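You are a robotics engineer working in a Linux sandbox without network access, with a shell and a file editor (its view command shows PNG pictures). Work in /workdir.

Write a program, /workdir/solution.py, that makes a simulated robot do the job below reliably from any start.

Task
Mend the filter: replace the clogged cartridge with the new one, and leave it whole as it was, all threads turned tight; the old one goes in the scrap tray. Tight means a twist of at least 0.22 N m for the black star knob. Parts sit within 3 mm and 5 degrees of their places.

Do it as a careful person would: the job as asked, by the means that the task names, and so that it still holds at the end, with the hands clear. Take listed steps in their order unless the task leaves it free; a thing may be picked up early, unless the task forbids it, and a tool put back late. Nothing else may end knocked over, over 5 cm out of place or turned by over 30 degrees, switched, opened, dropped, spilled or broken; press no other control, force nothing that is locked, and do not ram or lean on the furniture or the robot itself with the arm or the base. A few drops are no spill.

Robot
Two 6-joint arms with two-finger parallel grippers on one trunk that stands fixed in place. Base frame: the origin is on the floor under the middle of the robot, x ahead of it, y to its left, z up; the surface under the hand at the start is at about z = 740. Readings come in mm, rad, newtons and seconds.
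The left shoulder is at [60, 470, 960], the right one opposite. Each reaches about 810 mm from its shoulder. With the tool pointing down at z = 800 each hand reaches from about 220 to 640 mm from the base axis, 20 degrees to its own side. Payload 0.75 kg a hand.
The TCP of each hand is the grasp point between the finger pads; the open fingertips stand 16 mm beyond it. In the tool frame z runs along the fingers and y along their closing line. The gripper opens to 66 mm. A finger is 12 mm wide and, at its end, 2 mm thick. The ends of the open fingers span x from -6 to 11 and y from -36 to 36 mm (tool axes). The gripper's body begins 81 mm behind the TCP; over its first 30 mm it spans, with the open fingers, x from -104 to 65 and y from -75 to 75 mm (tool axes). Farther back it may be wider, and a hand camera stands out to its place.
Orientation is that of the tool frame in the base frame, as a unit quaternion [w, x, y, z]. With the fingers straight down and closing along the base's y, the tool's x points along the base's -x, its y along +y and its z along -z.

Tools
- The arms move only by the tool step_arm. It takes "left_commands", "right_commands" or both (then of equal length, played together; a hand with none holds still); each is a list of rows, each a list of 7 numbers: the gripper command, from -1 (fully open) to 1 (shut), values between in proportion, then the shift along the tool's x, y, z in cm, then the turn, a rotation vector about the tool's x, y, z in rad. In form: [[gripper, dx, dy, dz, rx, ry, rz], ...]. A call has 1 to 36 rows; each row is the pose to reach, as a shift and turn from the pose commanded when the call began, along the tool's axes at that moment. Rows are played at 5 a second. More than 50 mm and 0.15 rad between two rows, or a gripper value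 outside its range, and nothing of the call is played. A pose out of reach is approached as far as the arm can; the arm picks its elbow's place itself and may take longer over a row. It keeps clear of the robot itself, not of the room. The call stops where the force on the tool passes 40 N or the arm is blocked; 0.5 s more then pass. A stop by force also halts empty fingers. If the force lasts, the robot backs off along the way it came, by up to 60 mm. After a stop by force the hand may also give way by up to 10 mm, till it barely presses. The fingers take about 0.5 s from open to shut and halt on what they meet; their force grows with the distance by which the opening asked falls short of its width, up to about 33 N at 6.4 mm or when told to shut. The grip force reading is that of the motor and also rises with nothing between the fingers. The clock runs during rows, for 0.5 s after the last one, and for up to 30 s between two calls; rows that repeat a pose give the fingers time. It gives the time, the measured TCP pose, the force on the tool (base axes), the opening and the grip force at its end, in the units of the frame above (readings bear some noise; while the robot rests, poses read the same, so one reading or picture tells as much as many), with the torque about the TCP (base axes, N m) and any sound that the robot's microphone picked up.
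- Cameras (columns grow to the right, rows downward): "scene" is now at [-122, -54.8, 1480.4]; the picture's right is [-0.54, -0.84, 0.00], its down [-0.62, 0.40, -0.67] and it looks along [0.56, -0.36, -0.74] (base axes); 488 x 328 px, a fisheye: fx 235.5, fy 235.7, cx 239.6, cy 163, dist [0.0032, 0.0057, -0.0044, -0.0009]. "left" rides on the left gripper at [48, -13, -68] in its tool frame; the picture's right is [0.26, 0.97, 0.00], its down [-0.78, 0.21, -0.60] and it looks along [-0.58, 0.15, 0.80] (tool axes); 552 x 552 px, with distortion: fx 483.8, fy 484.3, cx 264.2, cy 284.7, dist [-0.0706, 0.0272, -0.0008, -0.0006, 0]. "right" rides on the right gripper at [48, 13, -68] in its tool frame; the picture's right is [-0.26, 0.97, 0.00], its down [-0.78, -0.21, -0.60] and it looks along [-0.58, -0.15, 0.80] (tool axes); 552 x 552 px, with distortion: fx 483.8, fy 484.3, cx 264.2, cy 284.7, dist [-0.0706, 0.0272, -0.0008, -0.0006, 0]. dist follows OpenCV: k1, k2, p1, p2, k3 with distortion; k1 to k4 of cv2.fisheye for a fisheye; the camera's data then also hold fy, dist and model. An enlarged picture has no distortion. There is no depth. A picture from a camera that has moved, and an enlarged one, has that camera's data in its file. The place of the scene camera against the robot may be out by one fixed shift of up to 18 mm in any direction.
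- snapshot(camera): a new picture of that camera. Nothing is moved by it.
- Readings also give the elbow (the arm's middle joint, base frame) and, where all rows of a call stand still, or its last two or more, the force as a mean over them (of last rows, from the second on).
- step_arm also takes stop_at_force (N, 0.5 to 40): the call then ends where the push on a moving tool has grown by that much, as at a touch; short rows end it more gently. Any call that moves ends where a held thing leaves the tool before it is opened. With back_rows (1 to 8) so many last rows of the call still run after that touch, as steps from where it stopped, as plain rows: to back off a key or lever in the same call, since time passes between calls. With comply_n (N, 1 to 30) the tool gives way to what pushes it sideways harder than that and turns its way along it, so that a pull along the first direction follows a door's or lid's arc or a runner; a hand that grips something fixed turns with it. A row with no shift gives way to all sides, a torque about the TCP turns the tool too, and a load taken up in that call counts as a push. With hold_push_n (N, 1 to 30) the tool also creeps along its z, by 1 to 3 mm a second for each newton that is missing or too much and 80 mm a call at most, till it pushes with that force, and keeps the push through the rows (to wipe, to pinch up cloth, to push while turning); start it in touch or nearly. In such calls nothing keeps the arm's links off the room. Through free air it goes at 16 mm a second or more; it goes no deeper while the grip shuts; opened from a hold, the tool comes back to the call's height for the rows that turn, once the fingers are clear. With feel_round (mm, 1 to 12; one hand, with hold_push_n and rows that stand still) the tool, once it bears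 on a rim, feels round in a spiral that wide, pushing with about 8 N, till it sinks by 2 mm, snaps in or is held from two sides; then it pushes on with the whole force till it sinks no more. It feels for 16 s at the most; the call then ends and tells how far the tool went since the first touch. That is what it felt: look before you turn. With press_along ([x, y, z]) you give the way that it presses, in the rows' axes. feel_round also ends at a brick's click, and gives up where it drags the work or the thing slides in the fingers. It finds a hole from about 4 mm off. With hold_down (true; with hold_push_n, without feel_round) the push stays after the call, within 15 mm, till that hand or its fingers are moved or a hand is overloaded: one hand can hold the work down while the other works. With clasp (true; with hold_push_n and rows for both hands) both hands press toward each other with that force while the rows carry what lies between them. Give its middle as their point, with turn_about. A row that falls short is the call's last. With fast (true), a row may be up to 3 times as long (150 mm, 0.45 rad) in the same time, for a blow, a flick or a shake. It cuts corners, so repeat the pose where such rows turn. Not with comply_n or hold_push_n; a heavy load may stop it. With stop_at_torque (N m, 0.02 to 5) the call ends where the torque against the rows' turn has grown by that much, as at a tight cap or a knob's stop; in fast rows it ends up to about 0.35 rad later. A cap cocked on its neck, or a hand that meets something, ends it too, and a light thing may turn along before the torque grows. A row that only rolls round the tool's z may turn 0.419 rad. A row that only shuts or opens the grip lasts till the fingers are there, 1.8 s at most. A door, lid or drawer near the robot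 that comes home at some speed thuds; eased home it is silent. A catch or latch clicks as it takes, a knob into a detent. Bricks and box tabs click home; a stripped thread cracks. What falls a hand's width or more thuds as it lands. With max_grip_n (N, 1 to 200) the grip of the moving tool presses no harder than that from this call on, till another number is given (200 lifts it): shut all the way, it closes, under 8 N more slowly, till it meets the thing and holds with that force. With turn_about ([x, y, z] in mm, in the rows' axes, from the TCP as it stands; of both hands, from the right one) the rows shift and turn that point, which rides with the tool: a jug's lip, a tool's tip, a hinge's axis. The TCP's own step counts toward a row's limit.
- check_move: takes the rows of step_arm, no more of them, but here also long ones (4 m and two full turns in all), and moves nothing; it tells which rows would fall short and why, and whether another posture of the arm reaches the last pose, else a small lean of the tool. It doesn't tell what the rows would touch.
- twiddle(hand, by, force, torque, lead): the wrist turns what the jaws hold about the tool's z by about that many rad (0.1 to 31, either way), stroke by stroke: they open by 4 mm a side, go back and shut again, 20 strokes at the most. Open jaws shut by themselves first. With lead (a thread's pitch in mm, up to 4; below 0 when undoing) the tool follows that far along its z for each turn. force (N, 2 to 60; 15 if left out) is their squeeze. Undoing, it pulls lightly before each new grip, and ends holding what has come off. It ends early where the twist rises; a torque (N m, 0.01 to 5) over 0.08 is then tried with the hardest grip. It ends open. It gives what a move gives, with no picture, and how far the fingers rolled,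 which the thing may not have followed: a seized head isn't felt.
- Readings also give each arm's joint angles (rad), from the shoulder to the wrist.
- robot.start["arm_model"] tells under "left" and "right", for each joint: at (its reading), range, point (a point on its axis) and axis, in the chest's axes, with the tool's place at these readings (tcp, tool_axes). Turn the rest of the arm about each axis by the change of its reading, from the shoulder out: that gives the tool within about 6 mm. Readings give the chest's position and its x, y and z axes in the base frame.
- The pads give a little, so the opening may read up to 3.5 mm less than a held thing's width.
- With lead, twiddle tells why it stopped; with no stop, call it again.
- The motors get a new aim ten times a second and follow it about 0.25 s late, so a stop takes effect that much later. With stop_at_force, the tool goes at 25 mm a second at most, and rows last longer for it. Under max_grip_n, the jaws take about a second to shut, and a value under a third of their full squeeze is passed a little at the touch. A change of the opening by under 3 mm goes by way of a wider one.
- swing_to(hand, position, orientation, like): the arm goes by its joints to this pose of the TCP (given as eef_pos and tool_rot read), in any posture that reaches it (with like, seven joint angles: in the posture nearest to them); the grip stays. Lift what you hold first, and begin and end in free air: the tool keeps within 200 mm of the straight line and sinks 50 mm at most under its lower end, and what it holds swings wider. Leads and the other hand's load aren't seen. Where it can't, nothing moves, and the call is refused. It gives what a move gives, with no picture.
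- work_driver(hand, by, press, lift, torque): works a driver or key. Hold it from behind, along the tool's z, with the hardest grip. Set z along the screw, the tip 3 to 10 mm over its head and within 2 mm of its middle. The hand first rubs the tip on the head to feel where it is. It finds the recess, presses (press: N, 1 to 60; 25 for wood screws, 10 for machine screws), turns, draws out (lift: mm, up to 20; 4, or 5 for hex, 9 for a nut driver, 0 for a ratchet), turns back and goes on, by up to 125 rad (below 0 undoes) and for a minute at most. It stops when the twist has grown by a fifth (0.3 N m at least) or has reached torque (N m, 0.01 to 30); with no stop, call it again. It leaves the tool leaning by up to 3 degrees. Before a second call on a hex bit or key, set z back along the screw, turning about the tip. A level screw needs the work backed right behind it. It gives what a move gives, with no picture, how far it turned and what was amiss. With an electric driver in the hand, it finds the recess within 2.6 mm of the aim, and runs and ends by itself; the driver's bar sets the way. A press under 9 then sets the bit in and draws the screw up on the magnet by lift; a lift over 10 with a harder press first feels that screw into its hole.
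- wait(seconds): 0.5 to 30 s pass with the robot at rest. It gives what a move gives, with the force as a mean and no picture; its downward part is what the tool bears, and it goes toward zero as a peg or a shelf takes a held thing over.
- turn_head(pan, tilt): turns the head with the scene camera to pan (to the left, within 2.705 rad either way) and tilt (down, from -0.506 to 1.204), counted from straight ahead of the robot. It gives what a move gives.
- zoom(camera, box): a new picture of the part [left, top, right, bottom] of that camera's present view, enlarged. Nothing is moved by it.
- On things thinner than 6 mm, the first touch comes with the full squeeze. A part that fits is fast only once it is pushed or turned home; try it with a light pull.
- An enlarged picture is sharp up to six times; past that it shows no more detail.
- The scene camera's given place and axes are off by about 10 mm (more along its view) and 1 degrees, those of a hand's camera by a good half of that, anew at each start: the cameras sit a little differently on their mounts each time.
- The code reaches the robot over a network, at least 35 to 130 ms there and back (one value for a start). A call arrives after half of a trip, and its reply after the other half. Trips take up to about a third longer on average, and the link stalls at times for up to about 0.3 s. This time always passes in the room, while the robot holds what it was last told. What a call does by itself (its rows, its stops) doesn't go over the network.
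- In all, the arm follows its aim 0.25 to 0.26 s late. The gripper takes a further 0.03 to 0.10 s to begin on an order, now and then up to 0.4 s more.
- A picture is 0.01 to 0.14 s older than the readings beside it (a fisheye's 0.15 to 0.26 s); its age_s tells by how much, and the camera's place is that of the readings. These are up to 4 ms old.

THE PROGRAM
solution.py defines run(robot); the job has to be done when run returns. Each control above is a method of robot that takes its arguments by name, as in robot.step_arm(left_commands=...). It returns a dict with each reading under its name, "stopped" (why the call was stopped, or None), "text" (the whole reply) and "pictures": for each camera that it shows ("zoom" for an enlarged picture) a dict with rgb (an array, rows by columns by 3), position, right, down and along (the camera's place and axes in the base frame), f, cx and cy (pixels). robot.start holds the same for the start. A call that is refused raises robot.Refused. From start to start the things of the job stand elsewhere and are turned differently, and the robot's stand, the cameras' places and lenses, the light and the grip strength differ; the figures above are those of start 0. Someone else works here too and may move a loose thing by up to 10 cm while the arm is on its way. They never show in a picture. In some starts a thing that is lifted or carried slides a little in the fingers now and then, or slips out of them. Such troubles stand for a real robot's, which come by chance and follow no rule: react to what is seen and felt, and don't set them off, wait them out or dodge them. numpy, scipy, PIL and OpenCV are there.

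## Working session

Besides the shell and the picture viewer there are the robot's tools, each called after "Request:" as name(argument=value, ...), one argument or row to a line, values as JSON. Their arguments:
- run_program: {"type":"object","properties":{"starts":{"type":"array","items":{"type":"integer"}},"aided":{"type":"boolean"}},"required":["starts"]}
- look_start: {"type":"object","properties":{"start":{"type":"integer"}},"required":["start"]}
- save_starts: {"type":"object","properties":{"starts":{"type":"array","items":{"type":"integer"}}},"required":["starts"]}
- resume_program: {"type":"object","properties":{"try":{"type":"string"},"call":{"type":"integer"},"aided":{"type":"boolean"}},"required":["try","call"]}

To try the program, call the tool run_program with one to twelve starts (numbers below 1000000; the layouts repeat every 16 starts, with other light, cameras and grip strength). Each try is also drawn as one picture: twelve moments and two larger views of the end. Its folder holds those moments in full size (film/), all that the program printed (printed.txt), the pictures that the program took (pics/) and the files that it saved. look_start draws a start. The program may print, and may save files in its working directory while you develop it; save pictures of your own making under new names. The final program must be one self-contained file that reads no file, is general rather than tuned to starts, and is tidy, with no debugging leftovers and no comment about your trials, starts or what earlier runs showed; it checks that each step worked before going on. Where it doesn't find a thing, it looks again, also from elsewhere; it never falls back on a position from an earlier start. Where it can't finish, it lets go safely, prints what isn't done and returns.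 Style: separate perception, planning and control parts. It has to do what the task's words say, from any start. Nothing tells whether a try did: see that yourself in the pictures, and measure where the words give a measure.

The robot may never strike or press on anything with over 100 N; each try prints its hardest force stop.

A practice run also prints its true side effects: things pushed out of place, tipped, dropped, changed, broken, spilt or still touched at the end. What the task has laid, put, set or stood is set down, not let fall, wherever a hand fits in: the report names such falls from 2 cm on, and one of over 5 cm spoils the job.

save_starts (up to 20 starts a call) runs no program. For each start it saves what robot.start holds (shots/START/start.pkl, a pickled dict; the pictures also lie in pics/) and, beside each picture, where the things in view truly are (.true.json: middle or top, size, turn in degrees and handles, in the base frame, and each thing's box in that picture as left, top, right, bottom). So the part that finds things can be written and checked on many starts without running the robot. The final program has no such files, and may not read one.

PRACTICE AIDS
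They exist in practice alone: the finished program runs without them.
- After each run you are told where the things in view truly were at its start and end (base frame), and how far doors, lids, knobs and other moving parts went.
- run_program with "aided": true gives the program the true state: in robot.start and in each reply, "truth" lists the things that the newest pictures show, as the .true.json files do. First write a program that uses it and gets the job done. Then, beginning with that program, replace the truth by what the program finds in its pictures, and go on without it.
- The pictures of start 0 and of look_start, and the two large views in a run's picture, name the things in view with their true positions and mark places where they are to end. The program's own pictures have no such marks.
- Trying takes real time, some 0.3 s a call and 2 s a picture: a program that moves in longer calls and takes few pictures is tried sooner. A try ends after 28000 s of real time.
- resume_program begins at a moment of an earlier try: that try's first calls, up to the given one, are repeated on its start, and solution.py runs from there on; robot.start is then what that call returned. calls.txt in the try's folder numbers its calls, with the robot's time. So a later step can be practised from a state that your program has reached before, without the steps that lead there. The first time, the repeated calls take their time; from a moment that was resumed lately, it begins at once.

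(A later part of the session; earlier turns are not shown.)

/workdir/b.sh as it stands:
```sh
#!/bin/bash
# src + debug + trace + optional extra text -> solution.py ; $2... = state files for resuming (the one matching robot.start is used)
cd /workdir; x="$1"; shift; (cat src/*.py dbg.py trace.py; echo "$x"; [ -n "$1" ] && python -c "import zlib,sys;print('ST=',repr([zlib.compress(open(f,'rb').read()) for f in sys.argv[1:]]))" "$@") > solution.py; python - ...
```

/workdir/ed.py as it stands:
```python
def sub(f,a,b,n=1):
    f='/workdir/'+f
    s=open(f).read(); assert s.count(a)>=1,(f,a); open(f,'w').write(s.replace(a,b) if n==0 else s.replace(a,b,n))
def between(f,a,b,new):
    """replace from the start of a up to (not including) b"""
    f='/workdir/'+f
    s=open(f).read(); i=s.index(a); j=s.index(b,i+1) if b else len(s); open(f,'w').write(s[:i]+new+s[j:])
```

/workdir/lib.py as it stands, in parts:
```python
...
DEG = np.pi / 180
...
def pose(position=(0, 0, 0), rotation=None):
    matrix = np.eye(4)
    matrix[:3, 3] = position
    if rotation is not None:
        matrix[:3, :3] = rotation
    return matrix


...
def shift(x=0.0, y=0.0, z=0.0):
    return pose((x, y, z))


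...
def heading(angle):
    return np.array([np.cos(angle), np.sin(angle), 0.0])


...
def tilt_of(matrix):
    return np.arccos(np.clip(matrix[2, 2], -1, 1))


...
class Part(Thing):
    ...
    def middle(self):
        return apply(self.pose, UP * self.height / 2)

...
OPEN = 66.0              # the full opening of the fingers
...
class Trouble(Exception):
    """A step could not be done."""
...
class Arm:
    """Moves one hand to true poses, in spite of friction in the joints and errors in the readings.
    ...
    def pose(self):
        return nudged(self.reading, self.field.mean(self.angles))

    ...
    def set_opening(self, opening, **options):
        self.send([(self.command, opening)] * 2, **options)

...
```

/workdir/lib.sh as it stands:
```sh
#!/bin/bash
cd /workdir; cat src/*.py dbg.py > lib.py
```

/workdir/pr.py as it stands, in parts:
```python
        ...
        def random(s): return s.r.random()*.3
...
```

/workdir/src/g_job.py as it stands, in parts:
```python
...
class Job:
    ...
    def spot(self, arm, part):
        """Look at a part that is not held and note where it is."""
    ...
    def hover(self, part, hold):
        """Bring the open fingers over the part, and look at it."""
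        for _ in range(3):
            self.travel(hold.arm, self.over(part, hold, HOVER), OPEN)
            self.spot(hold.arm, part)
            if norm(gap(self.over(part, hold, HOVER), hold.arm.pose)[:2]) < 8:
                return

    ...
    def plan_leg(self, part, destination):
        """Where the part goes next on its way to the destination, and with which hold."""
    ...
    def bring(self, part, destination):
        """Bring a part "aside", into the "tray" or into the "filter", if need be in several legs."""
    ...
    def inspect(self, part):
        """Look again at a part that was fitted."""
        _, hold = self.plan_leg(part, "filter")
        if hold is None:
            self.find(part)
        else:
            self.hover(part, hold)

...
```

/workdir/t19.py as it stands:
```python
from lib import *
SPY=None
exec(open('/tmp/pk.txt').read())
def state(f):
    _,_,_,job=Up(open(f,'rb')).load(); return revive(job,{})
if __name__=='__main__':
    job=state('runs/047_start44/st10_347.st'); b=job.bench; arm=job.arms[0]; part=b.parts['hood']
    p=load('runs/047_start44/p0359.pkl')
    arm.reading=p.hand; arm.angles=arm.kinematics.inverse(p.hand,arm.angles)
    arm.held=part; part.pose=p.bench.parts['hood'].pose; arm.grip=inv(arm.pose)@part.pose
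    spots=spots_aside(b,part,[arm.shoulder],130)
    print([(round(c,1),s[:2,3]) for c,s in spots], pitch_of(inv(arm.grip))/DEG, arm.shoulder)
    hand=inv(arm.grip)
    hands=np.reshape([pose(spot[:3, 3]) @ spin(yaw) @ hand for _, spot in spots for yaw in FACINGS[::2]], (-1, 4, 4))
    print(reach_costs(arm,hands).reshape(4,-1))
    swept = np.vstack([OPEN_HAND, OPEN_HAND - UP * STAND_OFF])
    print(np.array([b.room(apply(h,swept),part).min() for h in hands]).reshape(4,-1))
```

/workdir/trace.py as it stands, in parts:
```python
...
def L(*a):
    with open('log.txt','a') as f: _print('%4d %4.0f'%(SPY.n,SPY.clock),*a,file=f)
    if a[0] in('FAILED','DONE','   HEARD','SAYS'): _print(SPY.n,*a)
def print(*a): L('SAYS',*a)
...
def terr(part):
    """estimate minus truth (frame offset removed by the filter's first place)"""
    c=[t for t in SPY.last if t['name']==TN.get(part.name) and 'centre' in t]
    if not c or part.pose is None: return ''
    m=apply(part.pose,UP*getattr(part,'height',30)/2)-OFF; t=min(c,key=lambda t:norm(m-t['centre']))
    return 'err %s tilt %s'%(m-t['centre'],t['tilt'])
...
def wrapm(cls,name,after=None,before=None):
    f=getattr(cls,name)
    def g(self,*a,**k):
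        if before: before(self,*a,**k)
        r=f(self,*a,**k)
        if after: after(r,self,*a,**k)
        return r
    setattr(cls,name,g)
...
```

```bash
cd /workdir; export OMP_NUM_THREADS=1 OPENBLAS_NUM_THREADS=1
python - <<'E'
from ed import *
between('src/g_job.py','    def inspect(self, part):','    def put_on','''    def inspect(self, stack):
        """Look again at a stack of fitted parts, from over its top."""
        _, hold = self.plan_leg(stack[0], "filter")
        if hold is None:
            raise Trouble(f"no hand can get over the {stack[0].name}")
        self.hover(stack[0], hold)
        for part in stack[1:]:
            self.spot(hold.arm, part)

    def fit(self, part, *beneath):
        """Put a part into the filter. After a mishap, first see to those that belong beneath it."""
        if beneath and self.shaken:
            self.bring(part, "aside")
            if all(map(self.bench.is_fitted, beneath)):
                self.inspect(beneath)
            else:
                self.fit(*beneath)
        self.shaken = False
        self.bring(part, "filter")

''')
E
./lib.sh; cat > t22.py <<'E'
from t19 import *
import glob
for f in sorted(glob.glob('runs/047_*/st10_*.st')):
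    job=state(f); b=job.bench; r=[]
    for k in ('spring','plate','new'):
        leg,h=job.plan_leg(b.parts[k],'filter'); r.append((leg,h and round(float(h.cost),1)))
        b.parts[k].pose=None
    print(f,r)
E
python t22.py
cat > drop6.py <<'E'
_mv2=Arm.move; DONE6=[]
def _move2(arm,*goals,**k):
    part=arm.held
    fr=sys._getframe(1)
    names=[f.name for f in traceback.extract_stack()]
    if part and 'insert' in names and 'travel' in names and part.name in ('hood','spring') and DONE6.count(part.name)<1 and (part.name=='hood' or int(abs(SPY.start['left_eef_pos'][0]))%2):
        rng=np.random.default_rng(int(1000*np.abs(SPY.start['left_eef_pos']).sum())+len(DONE6))
        g=shift(*heading(rng.uniform(0,6.3))[:2]*(rng.uniform(14,26) if part.name=='hood' else rng.uniform(3,30)))@goals[-1]
        _mv2(arm,*goals[:-1],g,**k)
        DONE6.append(part.name); at=part.pose[:3,3]-JOB.bench.housing.pose[:3,3]
        arm.set_opening(min(arm.width+6,OPEN)); SPY.wait(seconds=.5); arm.stopped='left the tool'
        L('SAYS','DROP',part.name,'foot rel',at); return
    _mv2(arm,*goals,**k)
import sys
Arm.move=_move2
wrapm(Job,'find',lambda r,j,p:L('SAYS',' found',p.name,p.middle()-j.bench.housing.pose[:3,3],'tilt %.0f'%(tilt_of(p.pose)/DEG),terr(p)))
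wrapm(Job,'inspect',lambda r,j,s:L('SAYS',' inspected',[p.name for p in s]))
E
./b.sh "$(cat drop6.py)"
```

```text
runs/047_start32/st10_319.st [('filter', 2.5), ('filter', 2.0), ('filter', 1.9)]
runs/047_start33/st10_359.st [('filter', 2.7), ('filter', 2.0), ('filter', 1.8)]
runs/047_start34/st10_299.st [('filter', 2.5), ('filter', 2.1), ('filter', 1.8)]
runs/047_start35/st10_351.st [('filter', 2.9), ('filter', 2.2), ('filter', 2.0)]
runs/047_start36/st10_339.st [('filter', 3.3), ('filter', 2.9), ('filter', 2.8)]
runs/047_start39/st10_373.st [('filter', 2.7), ('filter', 2.3), ('filter', 1.9)]
runs/047_start41/st10_382.st [('filter', 2.7), ('filter', 2.2), ('filter', 2.1)]
runs/047_start42/st10_292.st [('filter', 2.6), ('filter', 2.3), ('filter', 2.0)]
runs/047_start44/st10_347.st [('filter', 2.8), ('filter', 2.4), ('filter', 2.3)]
runs/047_start46/st10_359.st [('filter', 2.4), ('filter', 2.1), ('filter', 1.9)]
runs/047_start47/st10_339.st [('filter', 2.3), ('filter', 2.1), ('filter', 1.8)]
```

Request:
run_program(
  starts=[32,33,34,35,36,39,41,42,44,45,46,47],
  aided=true,
)

```text
start 32: the program ran to its end; ended at 1904 s after 779 calls; force stops 0; side effects: none; picture: runs/048_start32/film.png
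truly, at the start (base frame, mm): cartridge middle [337.0, -256.0, 782.0], turned -34.0 degrees; filter hood middle [365.0, -80.0, 853.0], turned -90.0 degrees; black star knob middle [365.0, -22.0, 830.0], turned -90.0 degrees; black star knob middle [365.0, -138.0, 830.0], turned -90.0 degrees; scrap top [445.0, 170.0, 744.0], turned -90.0 degrees; scrap tray middle [445.0, 170.0, 755.0], turned -90.0 degrees; leaflet middle [660.0, -113.0, 873.0], turned -97.0 degrees
truly, at the end (base frame, mm): cartridge middle [365.0, -80.0, 798.0], turned -22.0 degrees; pressure plate middle [365.0, -80.0, 847.0], turned -73.0 degrees; filter spring middle [365.0, -80.0, 856.0], turned -175.0 degrees; filter hood middle [365.0, -80.0, 853.0], turned 90.0 degrees; black star knob middle [365.0, -22.0, 830.0], turned 121.0 degrees; black star knob middle [365.0, -138.0, 830.0], turned -120.0 degrees; clogged cartridge middle [444.0, 168.0, 786.0], turned -90.0 degrees; scrap top [445.0, 170.0, 744.0], turned -90.0 degrees
32 SAYS  found new cartridge [ -28.6 -176.    42.4] tilt 0 err [-0.6 -0.   0.4] tilt 0
161    HEARD heard: thud
161 SAYS Trying again: the spring slipped out of the fingers.
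168 SAYS  found spring [-121.3  -39.1    9.4] tilt 90 err [ 0.7 -2.1 -1.6] tilt 90
191 SAYS  found spring [ 89.6 472.5  10.4] tilt 90 err [-0.4 -0.5 -0.6] tilt 90
214 SAYS  found spring [ 65.8 481.   10.8] tilt 0 err [-2.2  0.  -0.2] tilt 180
335 SAYS DROP hood foot rel [ 14.3   8.6 139.8]
335 SAYS Trying again: the hood slipped out of the fingers.
341 SAYS  found hood [154.9 -21.6  27.5] tilt 92 err [-1.1  0.4 -5.5] tilt 95
363 SAYS  found hood [ -23.9 -327.3   43.2] tilt 0 err [ 1.1 -1.3  0.2] tilt 0
365 SAYS Trying again: the spring is not where it was.
371 SAYS  found spring [198.8 -28.5   9.9] tilt 0 err [ 0.8  0.5 -1.1] tilt 0
393 SAYS  found spring [ 152.7 -357.5    9.8] tilt 0 err [ 0.7 -0.5 -1.2] tilt 0
395 SAYS Trying again: the pressure plate is not where it was.
401 SAYS  found pressure plate [203.4   4.6  16.9] tilt 35 err [-1.6  0.6  1.9] tilt 34
425 SAYS  found pressure plate [ -55.6 -180.9   15.3] tilt 0 err [ 1.4 -0.9  1.3] tilt 0
427 SAYS  inspected ['new cartridge']
456 SAYS Trying again: the spring slipped out of the fingers.
463 SAYS  found spring [ 154.2 -356.    10.3] tilt 0 err [ 1.2  1.  -0.7] tilt 0
466 SAYS  inspected ['pressure plate', 'new cartridge']
687 SAYS The right knob is tight: its twist reads 0.50 N m.
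776 SAYS The left knob is tight: its twist reads 0.45 N m.
779 DONE

start 33: the program ran to its end; ended at 1045 s after 412 calls; force stops 0; side effects: none; picture: runs/048_start33/film.png
truly, at the start (base frame, mm): cartridge middle [279.0, -174.0, 782.0], turned -112.0 degrees; filter hood middle [315.0, 70.0, 853.0], turned -90.0 degrees; black star knob middle [315.0, 128.0, 830.0], turned -90.0 degrees; black star knob middle [315.0, 12.0, 830.0], turned -90.0 degrees; scrap top [395.0, 320.0, 744.0], turned -90.0 degrees; scrap tray middle [395.0, 320.0, 755.0], turned -90.0 degrees; leaflet middle [586.0, 171.0, 873.0], turned -87.0 degrees
truly, at the end (base frame, mm): cartridge middle [315.0, 70.0, 798.0], turned -99.0 degrees; pressure plate middle [315.0, 70.0, 847.0], turned -99.0 degrees; filter spring middle [314.0, 70.0, 856.0], turned 34.0 degrees; filter hood middle [465.0, 179.0, 775.0], turned 114.0 degrees; black star knob middle [271.0, 231.0, 752.0], turned 24.0 degrees; black star knob middle [374.0, -106.0, 752.0], turned -117.0 degrees; clogged cartridge middle [392.0, 327.0, 786.0], turned -58.0 degrees; scrap top [390.0, 330.0, 744.0], turned -88.0 degrees; leaflet middle [593.0, 172.0, 873.0], turned -87.0 degrees; scrap tray middle [390.0, 330.0, 755.0], turned -88.0 degrees
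32 SAYS  found new cartridge [ -39.4 -243.1   43.6] tilt 0 err [-3.4  0.9  1.6] tilt 0
234 SAYS DROP spring foot rel [ 17.4  -5.3 144.2]
234 SAYS Trying again: the spring slipped out of the fingers.
242 SAYS  found spring [ 73.8 -20.    7. ] tilt 90 err [ 0.8 -0.  -4. ] tilt 90
264 SAYS  found spring [-42.2 360.1  10.9] tilt 0 err [ 2.8  1.1 -0.1] tilt 180
267 SAYS  inspected ['pressure plate', 'new cartridge']
296 SAYS Trying again: the right arm cannot reach [333. 102. 964.].
308 SAYS  found hood [ 197.4 -357.2   42.9] tilt 0 err [-2.6 -2.2 -0.1] tilt 0
313 SAYS  inspected ['spring', 'pressure plate', 'new cartridge']
321 SAYS Trying again: the right arm cannot reach [333. 102. 963.].
333 SAYS  found hood [ 156.9 -456.8   43. ] tilt 0 err [-3.1 -1.8 -0. ] tilt 0
338 SAYS  inspected ['spring', 'pressure plate', 'new cartridge']
346 SAYS Trying again: the right arm cannot reach [333. 102. 964.].
358 SAYS  found hood [  78.  -439.5   42.9] tilt 0 err [-3.  -1.5 -0.1] tilt 0
363 SAYS  inspected ['spring', 'pressure plate', 'new cartridge']
374 SAYS Trying again: the right arm cannot reach [333. 102. 963.].
386 SAYS  found hood [ 217.2 -457.2   42.9] tilt 0 err [-3.8 -2.2 -0.1] tilt 0
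391 SAYS  inspected ['spring', 'pressure plate', 'new cartridge']
404 SAYS DROP hood foot rel [ 11.1  24.8 148.9]
404 SAYS Trying again: the hood slipped out of the fingers.
412 SAYS  found hood [151.9 109.   35.2] tilt 127 err [1.9 0.  0.2] tilt 127
412 FAILED 10 fit the hood Trouble('no hand can get at the hood')

start 34: the program ran to its end; ended at 1315 s after 485 calls; force stops 0; side effects: none; picture: runs/048_start34/film.png
truly, at the start (base frame, mm): cartridge middle [370.0, -196.0, 782.0], turned -43.0 degrees; filter hood middle [315.0, 20.0, 853.0], turned -90.0 degrees; black star knob middle [315.0, 78.0, 830.0], turned -90.0 degrees; black star knob middle [315.0, -38.0, 830.0], turned -90.0 degrees; scrap top [395.0, 270.0, 744.0], turned -90.0 degrees; scrap tray middle [395.0, 270.0, 755.0], turned -90.0 degrees; leaflet middle [650.0, 29.0, 873.0], turned -96.0 degrees
truly, at the end (base frame, mm): cartridge middle [315.0, 20.0, 798.0], turned -27.0 degrees; pressure plate middle [315.0, 20.0, 847.0], turned -88.0 degrees; filter spring middle [315.0, 20.0, 856.0], turned -33.0 degrees; filter hood middle [314.0, 21.0, 853.0], turned -90.0 degrees; black star knob middle [315.0, 78.0, 830.0], turned -146.0 degrees; black star knob middle [315.0, -38.0, 830.0], turned -53.0 degrees; clogged cartridge middle [394.0, 270.0, 786.0], turned -60.0 degrees; scrap top [395.0, 270.0, 744.0], turned -90.0 degrees; scrap tray middle [395.0, 270.0, 755.0], turned -90.0 degrees
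32 SAYS  found new cartridge [  54.8 -215.8   44.2] tilt 0 err [-0.2  0.2  2.2] tilt 0
248 SAYS DROP spring foot rel [ 22.6   9.4 144.9]
248 SAYS Trying again: the spring slipped out of the fingers.
254 SAYS  found spring [101.4  28.8   9.6] tilt 0 err [-0.6 -0.2 -1.4] tilt 180
257 SAYS  inspected ['pressure plate', 'new cartridge']
296 SAYS DROP hood foot rel [ 14.3 -19.6 137.6]
296 SAYS Trying again: the hood slipped out of the fingers.
303 SAYS  found hood [176.4 -27.5  32.7] tilt 95 err [ 0.4 -0.5 -0.3] tilt 95
324 SAYS  found hood [228.2 416.6  41.7] tilt 0 err [ 1.2 -0.4 -1.3] tilt 0
328 SAYS  inspected ['spring', 'pressure plate', 'new cartridge']
416 SAYS The right knob is tight: its twist reads 0.49 N m.
482 SAYS The left knob is tight: its twist reads 0.51 N m.
485 DONE

start 35: the program ran to its end; ended at 1581 s after 508 calls; force stops 0; side effects: fl plate on the floor; fl spring is still touched; picture: runs/048_start35/film.png
truly, at the start (base frame, mm): cartridge middle [406.0, -196.0, 782.0], turned -116.0 degrees; filter hood middle [415.0, 70.0, 853.0], turned -90.0 degrees; black star knob middle [415.0, 128.0, 830.0], turned -90.0 degrees; black star knob middle [415.0, 12.0, 830.0], turned -90.0 degrees; scrap top [495.0, 320.0, 744.0], turned -90.0 degrees; scrap tray middle [495.0, 320.0, 755.0], turned -90.0 degrees; leaflet middle [701.0, -30.0, 873.0], turned -88.0 degrees
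truly, at the end (base frame, mm): cartridge middle [415.0, 70.0, 798.0], turned -56.0 degrees; filter hood middle [455.0, -299.0, 783.0], turned -154.0 degrees; black star knob middle [338.0, 238.0, 752.0], turned 131.0 degrees; black star knob middle [301.0, -103.0, 752.0], turned 11.0 degrees; clogged cartridge middle [494.0, 321.0, 786.0], turned -67.0 degrees; scrap top [495.0, 320.0, 744.0], turned -90.0 degrees; scrap tray middle [495.0, 320.0, 755.0], turned -90.0 degrees
32 SAYS  found new cartridge [ -13.7 -265.6   43.5] tilt 0 err [-4.7  0.4  1.5] tilt 0
293    HEARD heard: thud, thud, thud
293 SAYS DROP hood foot rel [ -6.6  20.2 134. ]
293 SAYS Trying again: the hood slipped out of the fingers.
325 SAYS  found hood [ -1.9  -2.8 110.1] tilt 0 err [179.1   8.2  79.1] tilt 89
328 SAYS Trying again: the hood is not where it was.
417 SAYS  found hood [-181.1   -9.2   30.9] tilt 91 err [-0.1  1.8 -0.1] tilt 89
438 SAYS  found hood [  34.2 -371.    43.3] tilt 0 err [-5.8 -2.   0.3] tilt 0
441 SAYS Trying again: the spring is not where it was.
508 FAILED 10 fit the hood Trouble('the spring cannot be found') 0.00/0/0 0.00/0/0

start 36: the program ran to its end; ended at 1408 s after 435 calls; force stops 0; side effects: none; picture: runs/048_start36/film.png
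truly, at the start (base frame, mm): cartridge middle [341.0, -156.0, 782.0], turned 16.0 degrees; filter hood middle [465.0, -80.0, 853.0], turned -90.0 degrees; black star knob middle [465.0, -22.0, 830.0], turned -90.0 degrees; black star knob middle [465.0, -138.0, 830.0], turned -90.0 degrees; scrap top [545.0, 170.0, 744.0], turned -90.0 degrees; scrap tray middle [545.0, 170.0, 755.0], turned -90.0 degrees
truly, at the end (base frame, mm): cartridge middle [465.0, -81.0, 798.0], turned 17.0 degrees; pressure plate middle [465.0, -81.0, 847.0], turned -100.0 degrees; filter spring middle [465.0, -81.0, 856.0], turned -93.0 degrees; filter hood middle [634.0, -18.0, 775.0], turned -116.0 degrees; black star knob middle [358.0, 134.0, 752.0], turned 25.0 degrees; black star knob middle [437.0, -264.0, 752.0], turned -173.0 degrees; clogged cartridge middle [543.0, 166.0, 786.0], turned -106.0 degrees; scrap top [545.0, 170.0, 744.0], turned -90.0 degrees; scrap tray middle [545.0, 170.0, 755.0], turned -90.0 degrees; leaflet middle [758.0, -49.0, 873.0], turned -94.0 degrees
32 SAYS  found new cartridge [-123.5  -76.9   43.5] tilt 0 err [ 0.5 -0.9  1.5] tilt 0
291 SAYS DROP hood foot rel [ 22.1  -9.6 137.4]
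291 SAYS Trying again: the hood slipped out of the fingers.
390 SAYS  found hood [ -7.   -2.1 108.8] tilt 7 err [-176.   -64.1   73.8] tilt 129
398 SAYS Trying again: the hood is not where it was.
435 SAYS  found hood [127.3  59.3  48. ] tilt 147 err [-41.7  -2.7  13. ] tilt 129
435 FAILED 10 fit the hood Trouble('no hand can get at the hood')

start 39: the program ran to its end; ended at 947 s after 325 calls; force stops 0; side effects: none; picture: runs/048_start39/film.png
truly, at the start (base frame, mm): cartridge middle [295.0, -124.0, 782.0], turned 76.0 degrees; filter hood middle [415.0, 70.0, 853.0], turned -90.0 degrees; black star knob middle [415.0, 128.0, 830.0], turned -90.0 degrees; black star knob middle [415.0, 12.0, 830.0], turned -90.0 degrees; scrap top [495.0, 320.0, 744.0], turned -90.0 degrees; leaflet middle [718.0, -5.0, 873.0], turned -86.0 degrees
truly, at the end (base frame, mm): cartridge middle [415.0, 70.0, 798.0], turned 113.0 degrees; pressure plate middle [415.0, 70.0, 847.0], turned -83.0 degrees; filter spring middle [437.0, 41.0, 821.0], turned -142.0 degrees; filter hood middle [285.0, 102.0, 783.0], turned -90.0 degrees; black star knob middle [348.0, 241.0, 752.0], turned -110.0 degrees; black star knob middle [424.0, -138.0, 752.0], turned -114.0 degrees; clogged cartridge middle [491.0, 323.0, 786.0], turned -60.0 degrees; scrap top [495.0, 320.0, 744.0], turned -90.0 degrees; scrap tray middle [495.0, 320.0, 755.0], turned -90.0 degrees
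32 SAYS  found new cartridge [-120.9 -194.1   44.1] tilt 0 err [-0.9 -0.1  2.1] tilt 0
276 SAYS DROP spring foot rel [ 11.  -16.3 148.1]
276 SAYS Trying again: the spring slipped out of the fingers.
325 FAILED 9 fit the spring Trouble('the spring cannot be found') 0.00/0/0 0.00/0/0

start 41: the program ran to its end; ended at 794 s after 303 calls; force stops 0; side effects: fl spring on the floor; picture: runs/048_start41/film.png
truly, at the start (base frame, mm): cartridge middle [418.0, -181.0, 782.0], turned -9.0 degrees; filter hood middle [365.0, -30.0, 853.0], turned -90.0 degrees; black star knob middle [365.0, 28.0, 830.0], turned -90.0 degrees; black star knob middle [365.0, -88.0, 830.0], turned -90.0 degrees; scrap top [445.0, 220.0, 744.0], turned -90.0 degrees; scrap tray middle [445.0, 220.0, 755.0], turned -90.0 degrees
truly, at the end (base frame, mm): cartridge middle [365.0, -30.0, 798.0], turned 6.0 degrees; pressure plate middle [365.0, -30.0, 847.0], turned -91.0 degrees; filter hood middle [399.0, -359.0, 783.0], turned -90.0 degrees; black star knob middle [296.0, 158.0, 752.0], turned 103.0 degrees; black star knob middle [300.0, -218.0, 752.0], turned 108.0 degrees; clogged cartridge middle [445.0, 219.0, 786.0], turned -60.0 degrees; scrap top [445.0, 220.0, 744.0], turned -90.0 degrees; scrap tray middle [445.0, 220.0, 755.0], turned -90.0 degrees
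32 SAYS  found new cartridge [  50.3 -151.8   43. ] tilt 0 err [-2.7 -0.8  1. ] tilt 0
247    HEARD heard: thud
248 SAYS DROP spring foot rel [  1.9  -2.6 153.2]
248 SAYS Trying again: the spring slipped out of the fingers.
249    HEARD heard: thud, thud
303 FAILED 9 fit the spring Trouble('the spring cannot be found') 0.00/0/0 0.00/0/0

start 42: the program ran to its end; ended at 4405 s after 1186 calls; force stops 0; side effects: none; picture: runs/048_start42/film.png
truly, at the start (base frame, mm): cartridge middle [513.0, -220.0, 782.0], turned -23.0 degrees; filter hood middle [365.0, -30.0, 853.0], turned -90.0 degrees; black star knob middle [365.0, 28.0, 830.0], turned -90.0 degrees; black star knob middle [365.0, -88.0, 830.0], turned -90.0 degrees; scrap top [445.0, 220.0, 744.0], turned -90.0 degrees; scrap tray middle [445.0, 220.0, 755.0], turned -90.0 degrees; leaflet middle [648.0, 107.0, 873.0], turned -88.0 degrees
truly, at the end (base frame, mm): cartridge middle [365.0, -30.0, 798.0], turned -2.0 degrees; pressure plate middle [365.0, -30.0, 847.0], turned -91.0 degrees; filter spring middle [364.0, -30.0, 856.0], turned -88.0 degrees; filter hood middle [221.0, -28.0, 773.0], turned -91.0 degrees; black star knob middle [305.0, 143.0, 752.0], turned 57.0 degrees; black star knob middle [363.0, -217.0, 752.0], turned 141.0 degrees; clogged cartridge middle [447.0, 220.0, 786.0], turned -60.0 degrees; scrap top [445.0, 220.0, 744.0], turned -90.0 degrees; leaflet middle [648.0, 107.0, 873.0], turned -88.0 degrees; scrap tray middle [445.0, 220.0, 755.0], turned -90.0 degrees
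32 SAYS  found new cartridge [ 147.  -190.7   43.2] tilt 0 err [-1.  -0.7  1.2] tilt 0
270 SAYS DROP hood foot rel [-16.8  14.7 137.2]
270 SAYS Trying again: the hood slipped out of the fingers.
349 SAYS  found hood [ -0.6  -1.4 107.4] tilt 0 err [143.4  -3.4  74.4] tilt 95
352 SAYS Trying again: the hood is not where it was.
441 SAYS  found hood [ -1.4  -2.3 112.1] tilt 0 err [142.6  -4.3  79.1] tilt 95
444 SAYS Trying again: the hood is not where it was.
535 SAYS  found hood [  1.3  -1.9 113.6] tilt 0 err [145.3  -3.9  80.6] tilt 95
538 SAYS Trying again: the hood is not where it was.
625 SAYS  found hood [  1.3  -2.3 109.1] tilt 0 err [145.3  -4.3  76.1] tilt 95
628 SAYS Trying again: the hood is not where it was.
705 SAYS  found hood [ -2.6  -0.8 112.1] tilt 0 err [141.4  -2.8  79.1] tilt 95
708 SAYS Trying again: the hood is not where it was.
722 SAYS  found hood [  3.8  -5.4 113.4] tilt 9 err [147.8  -7.4  80.4] tilt 95
729 SAYS Trying again: the hood is not where it was.
814 SAYS  found hood [ -3.   -2.9 111.3] tilt 0 err [141.   -4.9  78.3] tilt 95
817 SAYS Trying again: the hood is not where it was.
908 SAYS  found hood [ -0.7  -2.2 111.2] tilt 0 err [143.3  -4.2  78.2] tilt 95
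911 SAYS Trying again: the hood is not where it was.
998 SAYS  found hood [-16.  -79.5  78.4] tilt 61 err [128.  -81.5  45.4] tilt 95
1001 SAYS Trying again: the hood is not where it was.
1092 SAYS  found hood [ -0.2  -1.8 110.4] tilt 0 err [143.8  -3.8  77.4] tilt 95
1095 SAYS Trying again: the hood is not where it was.
1184 SAYS  found hood [180.8  95.9  80.3] tilt 50 err [324.8  93.9  47.3] tilt 95
1186 FAILED 10 fit the hood Trouble('the hood is not where it was, and more tries do not help') 0.00/0/0

start 44: the program ran to its end; ended at 1145 s after 359 calls; force stops 0; side effects: none; picture: runs/048_start44/film.png
truly, at the start (base frame, mm): cartridge middle [472.0, -285.0, 782.0], turned 54.0 degrees; filter hood middle [365.0, 20.0, 853.0], turned -90.0 degrees; black star knob middle [365.0, 78.0, 830.0], turned -90.0 degrees; black star knob middle [365.0, -38.0, 830.0], turned -90.0 degrees; scrap top [445.0, 270.0, 744.0], turned -90.0 degrees; scrap tray middle [445.0, 270.0, 755.0], turned -90.0 degrees; leaflet middle [692.0, -47.0, 873.0], turned -78.0 degrees
truly, at the end (base frame, mm): cartridge middle [365.0, 20.0, 798.0], turned 91.0 degrees; pressure plate middle [365.0, 19.0, 847.0], turned -89.0 degrees; filter spring middle [365.0, 19.0, 856.0], turned -91.0 degrees; filter hood middle [240.0, -61.0, 773.0], turned -112.0 degrees; black star knob middle [290.0, 196.0, 752.0], turned -34.0 degrees; black star knob middle [370.0, -164.0, 752.0], turned 92.0 degrees; clogged cartridge middle [444.0, 268.0, 786.0], turned -68.0 degrees; scrap top [445.0, 270.0, 744.0], turned -90.0 degrees; scrap tray middle [445.0, 270.0, 755.0], turned -90.0 degrees
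32 SAYS  found new cartridge [ 107.3 -307.5   44.9] tilt 0 err [ 0.3 -2.5  2.9] tilt 0
271 SAYS DROP hood foot rel [ -4.7 -20.7 142.6]
271 SAYS Trying again: the hood slipped out of the fingers.
277 SAYS  found hood [-125.4  -81.3   32.4] tilt 95 err [-0.4 -0.3 -0.6] tilt 95
279 SAYS Trying again: the hood is not where it was.
285 SAYS  found hood [-125.7  -81.3   32.6] tilt 95 err [-0.7 -0.3 -0.4] tilt 95
287 SAYS Trying again: the hood is not where it was.
293 SAYS  found hood [-126.   -81.6   32.9] tilt 95 err [-1.  -0.6 -0.1] tilt 95
295 SAYS Trying again: the hood is not where it was.
301 SAYS  found hood [-126.7  -81.3   33.6] tilt 93 err [-1.7 -0.3  0.6] tilt 95
303 SAYS Trying again: the hood is not where it was.
309 SAYS  found hood [-125.6  -81.6   32.8] tilt 95 err [-0.6 -0.6 -0.2] tilt 95
311 SAYS Trying again: the hood is not where it was.
317 SAYS  found hood [-125.8  -81.7   32.8] tilt 95 err [-0.8 -0.7 -0.2] tilt 95
319 SAYS Trying again: the hood is not where it was.
325 SAYS  found hood [-125.7  -81.6   32.6] tilt 95 err [-0.7 -0.6 -0.4] tilt 95
327 SAYS Trying again: the hood is not where it was.
333 SAYS  found hood [-125.7  -81.2   32.8] tilt 95 err [-0.7 -0.2 -0.2] tilt 95
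335 SAYS Trying again: the hood is not where it was.
341 SAYS  found hood [-125.8  -81.3   32.8] tilt 95 err [-0.8 -0.3 -0.2] tilt 95
343 SAYS Trying again: the hood is not where it was.
349 SAYS  found hood [-125.8  -81.4   32.8] tilt 95 err [-0.8 -0.4 -0.2] tilt 95
351 SAYS Trying again: the hood is not where it was.
357 SAYS  found hood [-126.5  -81.1   33.4] tilt 93 err [-1.5 -0.1  0.4] tilt 95
359 FAILED 10 fit the hood Trouble('the hood is not where it was, and more tries do not help') 0.00/0/0

start 45: the program ran to its end; ended at 1533 s after 514 calls; force stops 1, the hardest at 40 N; side effects: none; picture: runs/048_start45/film.png
truly, at the start (base frame, mm): cartridge middle [377.0, -77.0, 782.0], turned 141.0 degrees; filter hood middle [465.0, 70.0, 853.0], turned -90.0 degrees; black star knob middle [465.0, 128.0, 830.0], turned -90.0 degrees; black star knob middle [465.0, 12.0, 830.0], turned -90.0 degrees; scrap top [545.0, 320.0, 744.0], turned -90.0 degrees; scrap tray middle [545.0, 320.0, 755.0], turned -90.0 degrees
truly, at the end (base frame, mm): cartridge middle [464.0, 70.0, 798.0], turned 156.0 degrees; pressure plate middle [465.0, 70.0, 847.0], turned -91.0 degrees; filter spring middle [465.0, 71.0, 856.0], turned -91.0 degrees; filter hood middle [465.0, 71.0, 853.0], turned 89.0 degrees; black star knob middle [465.0, 128.0, 830.0], turned 57.0 degrees; black star knob middle [465.0, 12.0, 830.0], turned 162.0 degrees; clogged cartridge middle [545.0, 320.0, 786.0], turned -60.0 degrees; scrap top [546.0, 320.0, 744.0], turned -90.0 degrees; scrap tray middle [546.0, 320.0, 755.0], turned -90.0 degrees
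32 SAYS  found new cartridge [ -89.4 -146.9   43.1] tilt 0 err [-1.4  0.1  1.1] tilt 0
300 SAYS DROP hood foot rel [ 20.4  -0.1 131.3]
300 SAYS Trying again: the hood slipped out of the fingers.
314 SAYS  found hood [ 32.2  -1.8 126.8] tilt 38 err [ 0.2  0.2 -0.2] tilt 38
336 SAYS  found hood [-104.2  348.6   42.2] tilt 0 err [ 0.8  0.6 -0.8] tilt 0
340 SAYS  inspected ['spring', 'pressure plate', 'new cartridge']
455 SAYS The right knob is tight: its twist reads 0.48 N m.
511 SAYS The left knob is tight: its twist reads 0.47 N m.
514 DONE

start 46: the program ran to its end; ended at 1038 s after 364 calls; force stops 0; side effects: none; picture: runs/048_start46/film.png
truly, at the start (base frame, mm): cartridge middle [361.0, -263.0, 782.0], turned -127.0 degrees; filter hood middle [315.0, 20.0, 853.0], turned -90.0 degrees; black star knob middle [315.0, 78.0, 830.0], turned -90.0 degrees; black star knob middle [315.0, -38.0, 830.0], turned -90.0 degrees; scrap top [395.0, 270.0, 744.0], turned -90.0 degrees; scrap tray middle [395.0, 270.0, 755.0], turned -90.0 degrees; leaflet middle [595.0, -100.0, 873.0], turned -69.0 degrees
truly, at the end (base frame, mm): cartridge middle [314.0, 20.0, 798.0], turned -96.0 degrees; pressure plate middle [314.0, 20.0, 847.0], turned -109.0 degrees; filter spring middle [314.0, 19.0, 856.0], turned -89.0 degrees; filter hood middle [421.0, 24.0, 776.0], turned -39.0 degrees; black star knob middle [271.0, 178.0, 752.0], turned -1.0 degrees; black star knob middle [309.0, -160.0, 752.0], turned 48.0 degrees; clogged cartridge middle [394.0, 268.0, 786.0], turned -60.0 degrees; scrap top [395.0, 270.0, 744.0], turned -90.0 degrees; scrap tray middle [395.0, 270.0, 755.0], turned -90.0 degrees; leaflet middle [607.0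, -96.0, 873.0], turned -73.0 degrees
32 SAYS  found new cartridge [  46.6 -283.7   42.8] tilt 0 err [ 0.6 -0.7  0.8] tilt 0
212 SAYS Trying again: the pressure plate is not where it was.
218 SAYS  found pressure plate [ 143.4 -279.9   14.6] tilt 0 err [ 0.4 -0.9  0.6] tilt 0
221 SAYS  inspected ['new cartridge']
281 SAYS DROP hood foot rel [ 18.   -7.1 138. ]
281 SAYS Trying again: the hood slipped out of the fingers.
364 SAYS  found hood [106.    4.6  35.6] tilt 130 err [-0.   0.6 -0.4] tilt 130
364 FAILED 10 fit the hood Trouble('no hand can get at the hood')

start 47: the program ran to its end; ended at 805 s after 306 calls; force stops 0; side effects: none; picture: runs/048_start47/film.png
truly, at the start (base frame, mm): cartridge middle [460.0, 11.0, 782.0], turned 63.0 degrees; filter hood middle [315.0, 20.0, 853.0], turned -90.0 degrees; black star knob middle [315.0, 78.0, 830.0], turned -90.0 degrees; black star knob middle [315.0, -38.0, 830.0], turned -90.0 degrees; scrap top [395.0, 270.0, 744.0], turned -90.0 degrees; leaflet middle [659.0, -32.0, 873.0], turned -88.0 degrees; scrap tray middle [395.0, 270.0, 755.0], turned -90.0 degrees
truly, at the end (base frame, mm): cartridge middle [316.0, 20.0, 798.0], turned 46.0 degrees; pressure plate middle [316.0, 21.0, 847.0], turned -90.0 degrees; filter hood middle [454.0, -204.0, 783.0], turned -90.0 degrees; black star knob middle [277.0, 172.0, 752.0], turned 5.0 degrees; black star knob middle [316.0, -163.0, 752.0], turned -160.0 degrees; clogged cartridge middle [396.0, 270.0, 786.0], turned -60.0 degrees; scrap top [395.0, 270.0, 744.0], turned -90.0 degrees; scrap tray middle [395.0, 270.0, 755.0], turned -90.0 degrees
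33 SAYS  found new cartridge [145.3  -9.7  41.4] tilt 0 err [ 0.3 -0.7 -0.6] tilt 0
65    HEARD heard: thud
65 SAYS Trying again: the left knob slipped out of the fingers.
72 SAYS  found left knob [-39.5 152.6  12.2] tilt 0 err [-1.5  0.6  0.2] tilt 0
241    HEARD heard: thud
242 SAYS DROP spring foot rel [ -4.8 -24.9 143.7]
242 SAYS Trying again: the spring slipped out of the fingers.
306 FAILED 9 fit the spring Trouble('the spring cannot be found') 0.00/0/0 0.00/0/0
```

```bash
cd /workdir; for s in 42 35 44 39 46; do echo "=== $s"; sed -n '/DROP/,$p' runs/048_start$s/log.txt | grep -v " loc \|SAYS  found" | cut -c1-150 | head -34; done
```

```text
=== 42
 270  676 SAYS DROP hood foot rel [-16.8  14.7 137.2]
 270  676 SAYS Trying again: the hood slipped out of the fingers.
 278  702   examine [195.4 -29.4 861. ] 0.25 [286.7 -37.2 787.7] tilt 130
 284  729   examine [360.9 -35.  853. ] 0.28 [363.3 -38.9 852.3] tilt 7
 286  737   examine [390. -75. 750.] 0.00 
 292  759   examine [390.  75. 750.] 0.28 [360.3 -36.5 847.4] tilt 2
 296  784   examine [240. -75. 750.] 0.17 [230.2 -81.6 793.4] tilt 122
 298  793   examine [240.  75. 750.] 0.00 
 304  815   examine [540. -75. 750.] 0.15 [536.9 -76.1 841.2] tilt 88
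 310  841   examine [ 390. -225.  750.] 0.21 [358.6 -36.7 851.2] tilt 4
 315  864   examine [540.  75. 750.] 0.22 [506.9  41.9 851.1] tilt 43
 317  873   examine [ 240. -225.  750.] 0.00 
 319  882   examine [390. 225. 750.] 0.00 
 321  889   examine [240. 225. 750.] 0.00 
 323  897   examine [540. 225. 750.] 0.00 
 326  909   examine [ 240. -375.  750.] 0.00 
 329  919   examine [240. 375. 750.] 0.00 
 331  927   examine [540. 375. 750.] 0.00 
 334  938   examine [ 390. -525.  750.] 0.00 
 336  945   examine [ 240. -525.  750.] 0.00 
 338  953   examine [ 540. -525.  750.] 0.00 
 343  973   examine [390. 525. 750.] 0.17 [379.5 594.9 819.6] tilt 79
 345  983   examine [240. 525. 750.] 0.00 
 349  998   examine [540. 525. 750.] 0.13 [507.4 598.8 816.9] tilt 92
 349  998   found hood 0.00/0/0 0.00/0/0 [360.3 -36.5 804.4] err [143.4  -3.4  74.4] tilt 95
 349  998   approach hood right cost 3.3 pitch 0 facing 0 -> [ 480. -320.  740.] 5
 352 1013 SAYS Trying again: the hood is not where it was.
 360 1040   examine [195.4 -29.6 861.1] 0.24 [238.7 -41.8 794.2] tilt 117
 366 1067   examine [360.9 -35.  853. ] 0.38 [359.5 -37.4 852.1] tilt 4
 372 1089   examine [390. -75. 750.] 0.28 [360.6 -36.6 847.5] tilt 2
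 378 1112   examine [390.  75. 750.] 0.27 [360.3 -36.6 847.8] tilt 2
 382 1134   examine [240. -75. 750.] 0.15 [224.7 -75.3 812.2] tilt 76
 384 1143   examine [240.  75. 750.] 0.00 
 390 1165   examine [540. -75. 750.] 0.24 [518.3 -29.5 779.2] tilt 88
=== 35
 293  838 SAYS DROP hood foot rel [ -6.6  20.2 134. ]
 293  838 SAYS Trying again: the hood slipped out of the fingers.
 299  859   examine [206.   54.4 859.4] 0.27 [238.   64.7 783.6] tilt 84
 303  879   examine [417.6  69.7 853. ] 0.26 [407.2  70.5 852.9] tilt 17
 309  902   examine [390.  75. 750.] 0.26 [424.4  72.  859.9] tilt 6
 315  926   examine [540.  75. 750.] 0.28 [426.1  70.7 852.7] tilt 13
 319  946   examine [390. 225. 750.] 0.14 [351.2 171.9 821.4] tilt 94
 325  971   examine [390. -75. 750.] 0.45 [415.7  66.9 850.1] tilt 2
 325  971   found hood  [415.7  66.9 807.1] err [179.1   8.2  79.1] tilt 89
 325  971   approach hood left cost 4.0 pitch 0 facing -172 -> [340. 400. 740.] 8
 328  987 SAYS Trying again: the hood is not where it was.
 336 1016   examine [206.   54.1 859.4] 0.24 [237.1  61.1 771.7] tilt 98
 340 1036   examine [417.6  69.7 853. ] 0.29 [409.7  70.6 853.8] tilt 12
 346 1059   examine [390.  75. 750.] 0.26 [431.2 103.2 881. ] tilt 89
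 352 1082   examine [540.  75. 750.] 0.27 [426.6  73.3 851.6] tilt 13
 354 1094   examine [390. -75. 750.] 0.00 
 358 1112   examine [390. 225. 750.] 0.13 [357.4 217.6 800.2] tilt 130
 362 1135   examine [240.  75. 750.] 0.32 [236.5  60.5 770.9] tilt 91
 370 1165   examine [540. -75. 750.] 0.23 [523.9 -82.4 778.5] tilt 135
 372 1173   examine [540. 225. 750.] 0.00 
 374 1181   examine [240. -75. 750.] 0.00 
 376 1188   examine [240. 225. 750.] 0.00 
 380 1204   examine [390. 375. 750.] 0.15 [380.8 313.2 794.9] tilt 115
 383 1217   examine [ 540. -225.  750.] 0.00 
 386 1228   examine [540. 375. 750.] 0.00 
 388 1237   examine [ 240. -225.  750.] 0.00 
 390 1246   examine [240. 375. 750.] 0.00 
 392 1252   examine [390. 525. 750.] 0.00 
 394 1259   examine [540. 525. 750.] 0.00 
 397 1269   examine [ 240. -375.  750.] 0.00 
 400 1279   examine [240. 525. 750.] 0.00 
 407 1302   examine [ 390. -525.  750.] 0.11 [ 366.9 -538.6  768.4] tilt 105
 413 1322   examine [ 540. -525.  750.] 0.13 [ 528.2 -522.8  792.9] tilt 115
 417 1342   examine [ 240. -525.  750.] 0.28 [ 261.4 -604.9  806.7] tilt 79
=== 44
 271  692 SAYS DROP hood foot rel [ -4.7 -20.7 142.6]
 271  692 SAYS Trying again: the hood slipped out of the fingers.
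 277  715   examine [266.7 -74.9 774.2] 0.53 [249.7 -56.9 772.4] tilt 95
 277  715   found hood 0.54/84/0 [289.3 -73.3 776.4] err [-0.4 -0.3 -0.6] tilt 95
 279  731 SAYS Trying again: the hood is not where it was.
 285  757   examine [266.8 -75.3 774.3] 0.54 [249.5 -56.9 772.6] tilt 95
 285  757   found hood  [289.1 -73.3 776.6] err [-0.7 -0.3 -0.4] tilt 95
 287  773 SAYS Trying again: the hood is not where it was.
 293  800   examine [267.9 -75.3 772.7] 0.50 [249.2 -57.2 772.9] tilt 95
 293  800   found hood  [288.8 -73.4 776.9] err [-1.  -0.6 -0.1] tilt 95
 295  817 SAYS Trying again: the hood is not where it was.
 301  842   examine [267.9 -75.7 772.7] 0.50 [248.5 -56.9 773.6] tilt 93
 301  842   found hood  [288.1 -73.4 775.9] err [-1.7 -0.3  0.6] tilt 95
 303  855 SAYS Trying again: the hood is not where it was.
 309  882   examine [267.8 -75.9 772.7] 0.53 [249.5 -57.2 772.8] tilt 95
 309  882   found hood  [289.1 -73.6 776.7] err [-0.6 -0.6 -0.2] tilt 95
 311  899 SAYS Trying again: the hood is not where it was.
 317  926   examine [266.6 -75.7 774.3] 0.53 [249.3 -57.2 772.8] tilt 95
 317  926   found hood  [288.9 -73.6 776.8] err [-0.8 -0.7 -0.2] tilt 95
 319  943 SAYS Trying again: the hood is not where it was.
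 325  968   examine [266.8 -75.2 774.3] 0.52 [249.4 -57.1 772.6] tilt 95
 325  968   found hood  [289.  -73.5 776.5] err [-0.7 -0.6 -0.4] tilt 95
 327  984 SAYS Trying again: the hood is not where it was.
 333 1010   examine [266.8 -75.3 774.3] 0.53 [249.4 -56.8 772.8] tilt 95
 333 1010   found hood 0.52/85/0 [289.  -73.2 776.7] err [-0.7 -0.2 -0.2] tilt 95
 335 1027 SAYS Trying again: the hood is not where it was.
 341 1052   examine [266.9 -74.4 774.3] 0.52 [249.3 -56.8 772.8] tilt 95
 341 1052   found hood  [288.9 -73.1 776.8] err [-0.8 -0.3 -0.2] tilt 95
 343 1068 SAYS Trying again: the hood is not where it was.
 349 1093   examine [266.9 -75.1 774.3] 0.51 [249.4 -57.  772.8] tilt 95
 349 1093   found hood  [289.  -73.2 776.7] err [-0.8 -0.4 -0.2] tilt 95
 351 1108 SAYS Trying again: the hood is not where it was.
 357 1134   examine [266.7 -75.1 774.3] 0.46 [248.7 -56.7 773.4] tilt 93
 357 1134   found hood  [288.1 -73.6 775.8] err [-1.5 -0.1  0.4] tilt 95
=== 39
 276  835 SAYS DROP spring foot rel [ 11.  -16.3 148.1]
 276  835 SAYS Trying again: the spring slipped out of the fingers.
 280  844   examine [410.9  68.  856. ] 0.00 
 282  848   examine [390.  75. 750.] 0.00 
 284  853   examine [540.  75. 750.] 0.00 
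 286  857   examine [390. -75. 750.] 0.00 
 288  862   examine [390. 225. 750.] 0.00 
 290  866   examine [240.  75. 750.] 0.00 
 292  871   examine [540. 225. 750.] 0.00 
 294  875   examine [240. -75. 750.] 0.00 
 296  879   examine [240. 225. 750.] 0.00 
 302  893   examine [390. 375. 750.] 0.09 [446.7 316.  753.5] tilt 90
 304  901   examine [ 240. -225.  750.] 0.00 
 306  907   examine [540. 375. 750.] 0.00 
 308  912   examine [240. 375. 750.] 0.00 
 311  918   examine [ 240. -375.  750.] 0.00 
 314  925   examine [390. 525. 750.] 0.00 
 316  928   examine [540. 525. 750.] 0.00 
 318  932   examine [240. 525. 750.] 0.00 
 321  939   examine [ 390. -525.  750.] 0.00 
 323  943   examine [ 540. -525.  750.] 0.00 
 325  947   examine [ 240. -525.  750.] 0.00 
 325  947 FAILED 9 fit the spring Trouble('the spring cannot be found') 0.00/0/0 0.00/0/0
 325  947 TRACE Traceback (most recent call last):
  File "solution.py", line 2444, in run
    try: JOB.persist(step,*args)
         ~~~~~~~~~~~^^^^^^^^^^^^
  File "solution.py", line 2206, in persist
    self.recover(mishaps[-1])
    ~~~~~~~~~~~~^^^^^^^^^^^^^
  File "solution.py", line 2198, in recover
    self.find(mishap.thing)
    ~~~~~~~~~^^^^^^^^^^^^^^
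  File "solution.py", line 2355, in g
=== 46
 281  716 SAYS DROP hood foot rel [ 18.   -7.1 138. ]
 281  716 SAYS Trying again: the hood slipped out of the fingers.
 287  735   examine [306.3  20.5 853. ] 0.33 [297.8  57.3 888.2] tilt 85
 294  766   examine [390.  75. 750.] 0.33 [413.8  25.1 785.2] tilt 124
 300  789   examine [240.  75. 750.] 0.26 [306.5  19.7 847.8] tilt 1
 307  818   examine [390. -75. 750.] 0.36 [412.2  25.1 775.6] tilt 130
 313  839   examine [240. -75. 750.] 0.26 [313.7  20.9 854.7] tilt 4
 319  863   examine [390. 225. 750.] 0.21 [374.2 207.8 821.2] tilt 72
 321  876   examine [540.  75. 750.] 0.00 
 323  885   examine [240. 225. 750.] 0.00 
 330  914   examine [540. -75. 750.] 0.18 [419.2 -53.  814.7] tilt 115
 332  924   examine [ 240. -225.  750.] 0.00 
 334  931   examine [ 540. -225.  750.] 0.00 
 341  954   examine [390. 375. 750.] 0.21 [376.6 328.7 782.8] tilt 128
 343  964   examine [240. 375. 750.] 0.00 
 346  974   examine [ 240. -375.  750.] 0.00 
 348  981   examine [ 540. -375.  750.] 0.00 
 351  992   examine [390. 525. 750.] 0.00 
 353  999   examine [240. 525. 750.] 0.00 
 356 1009   examine [ 390. -525.  750.] 0.00 
 358 1016   examine [ 240. -525.  750.] 0.00 
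 361 1027   examine [540. 525. 750.] 0.00 
 364 1038   examine [ 540. -525.  750.] 0.00 
 364 1038   found hood 0.00/0/0 0.00/0/0 [409.4  -7.6 803.4] err [-0.   0.6 -0.4] tilt 130
 364 1038 FAILED 10 fit the hood Trouble('no hand can get at the hood') 
 364 1038 TRACE Traceback (most recent call last):
  File "solution.py", line 2444, in run
    try: JOB.persist(step,*args)
         ~~~~~~~~~~~^^^^^^^^^^^^
  File "solution.py", line 2208, in persist
    return step(*arguments)
  File "solution.py", line 2255, in fit
    self.bring(part, "aside")
    ~~~~~~~~~~^^^^^^^^^^^^^^^
```

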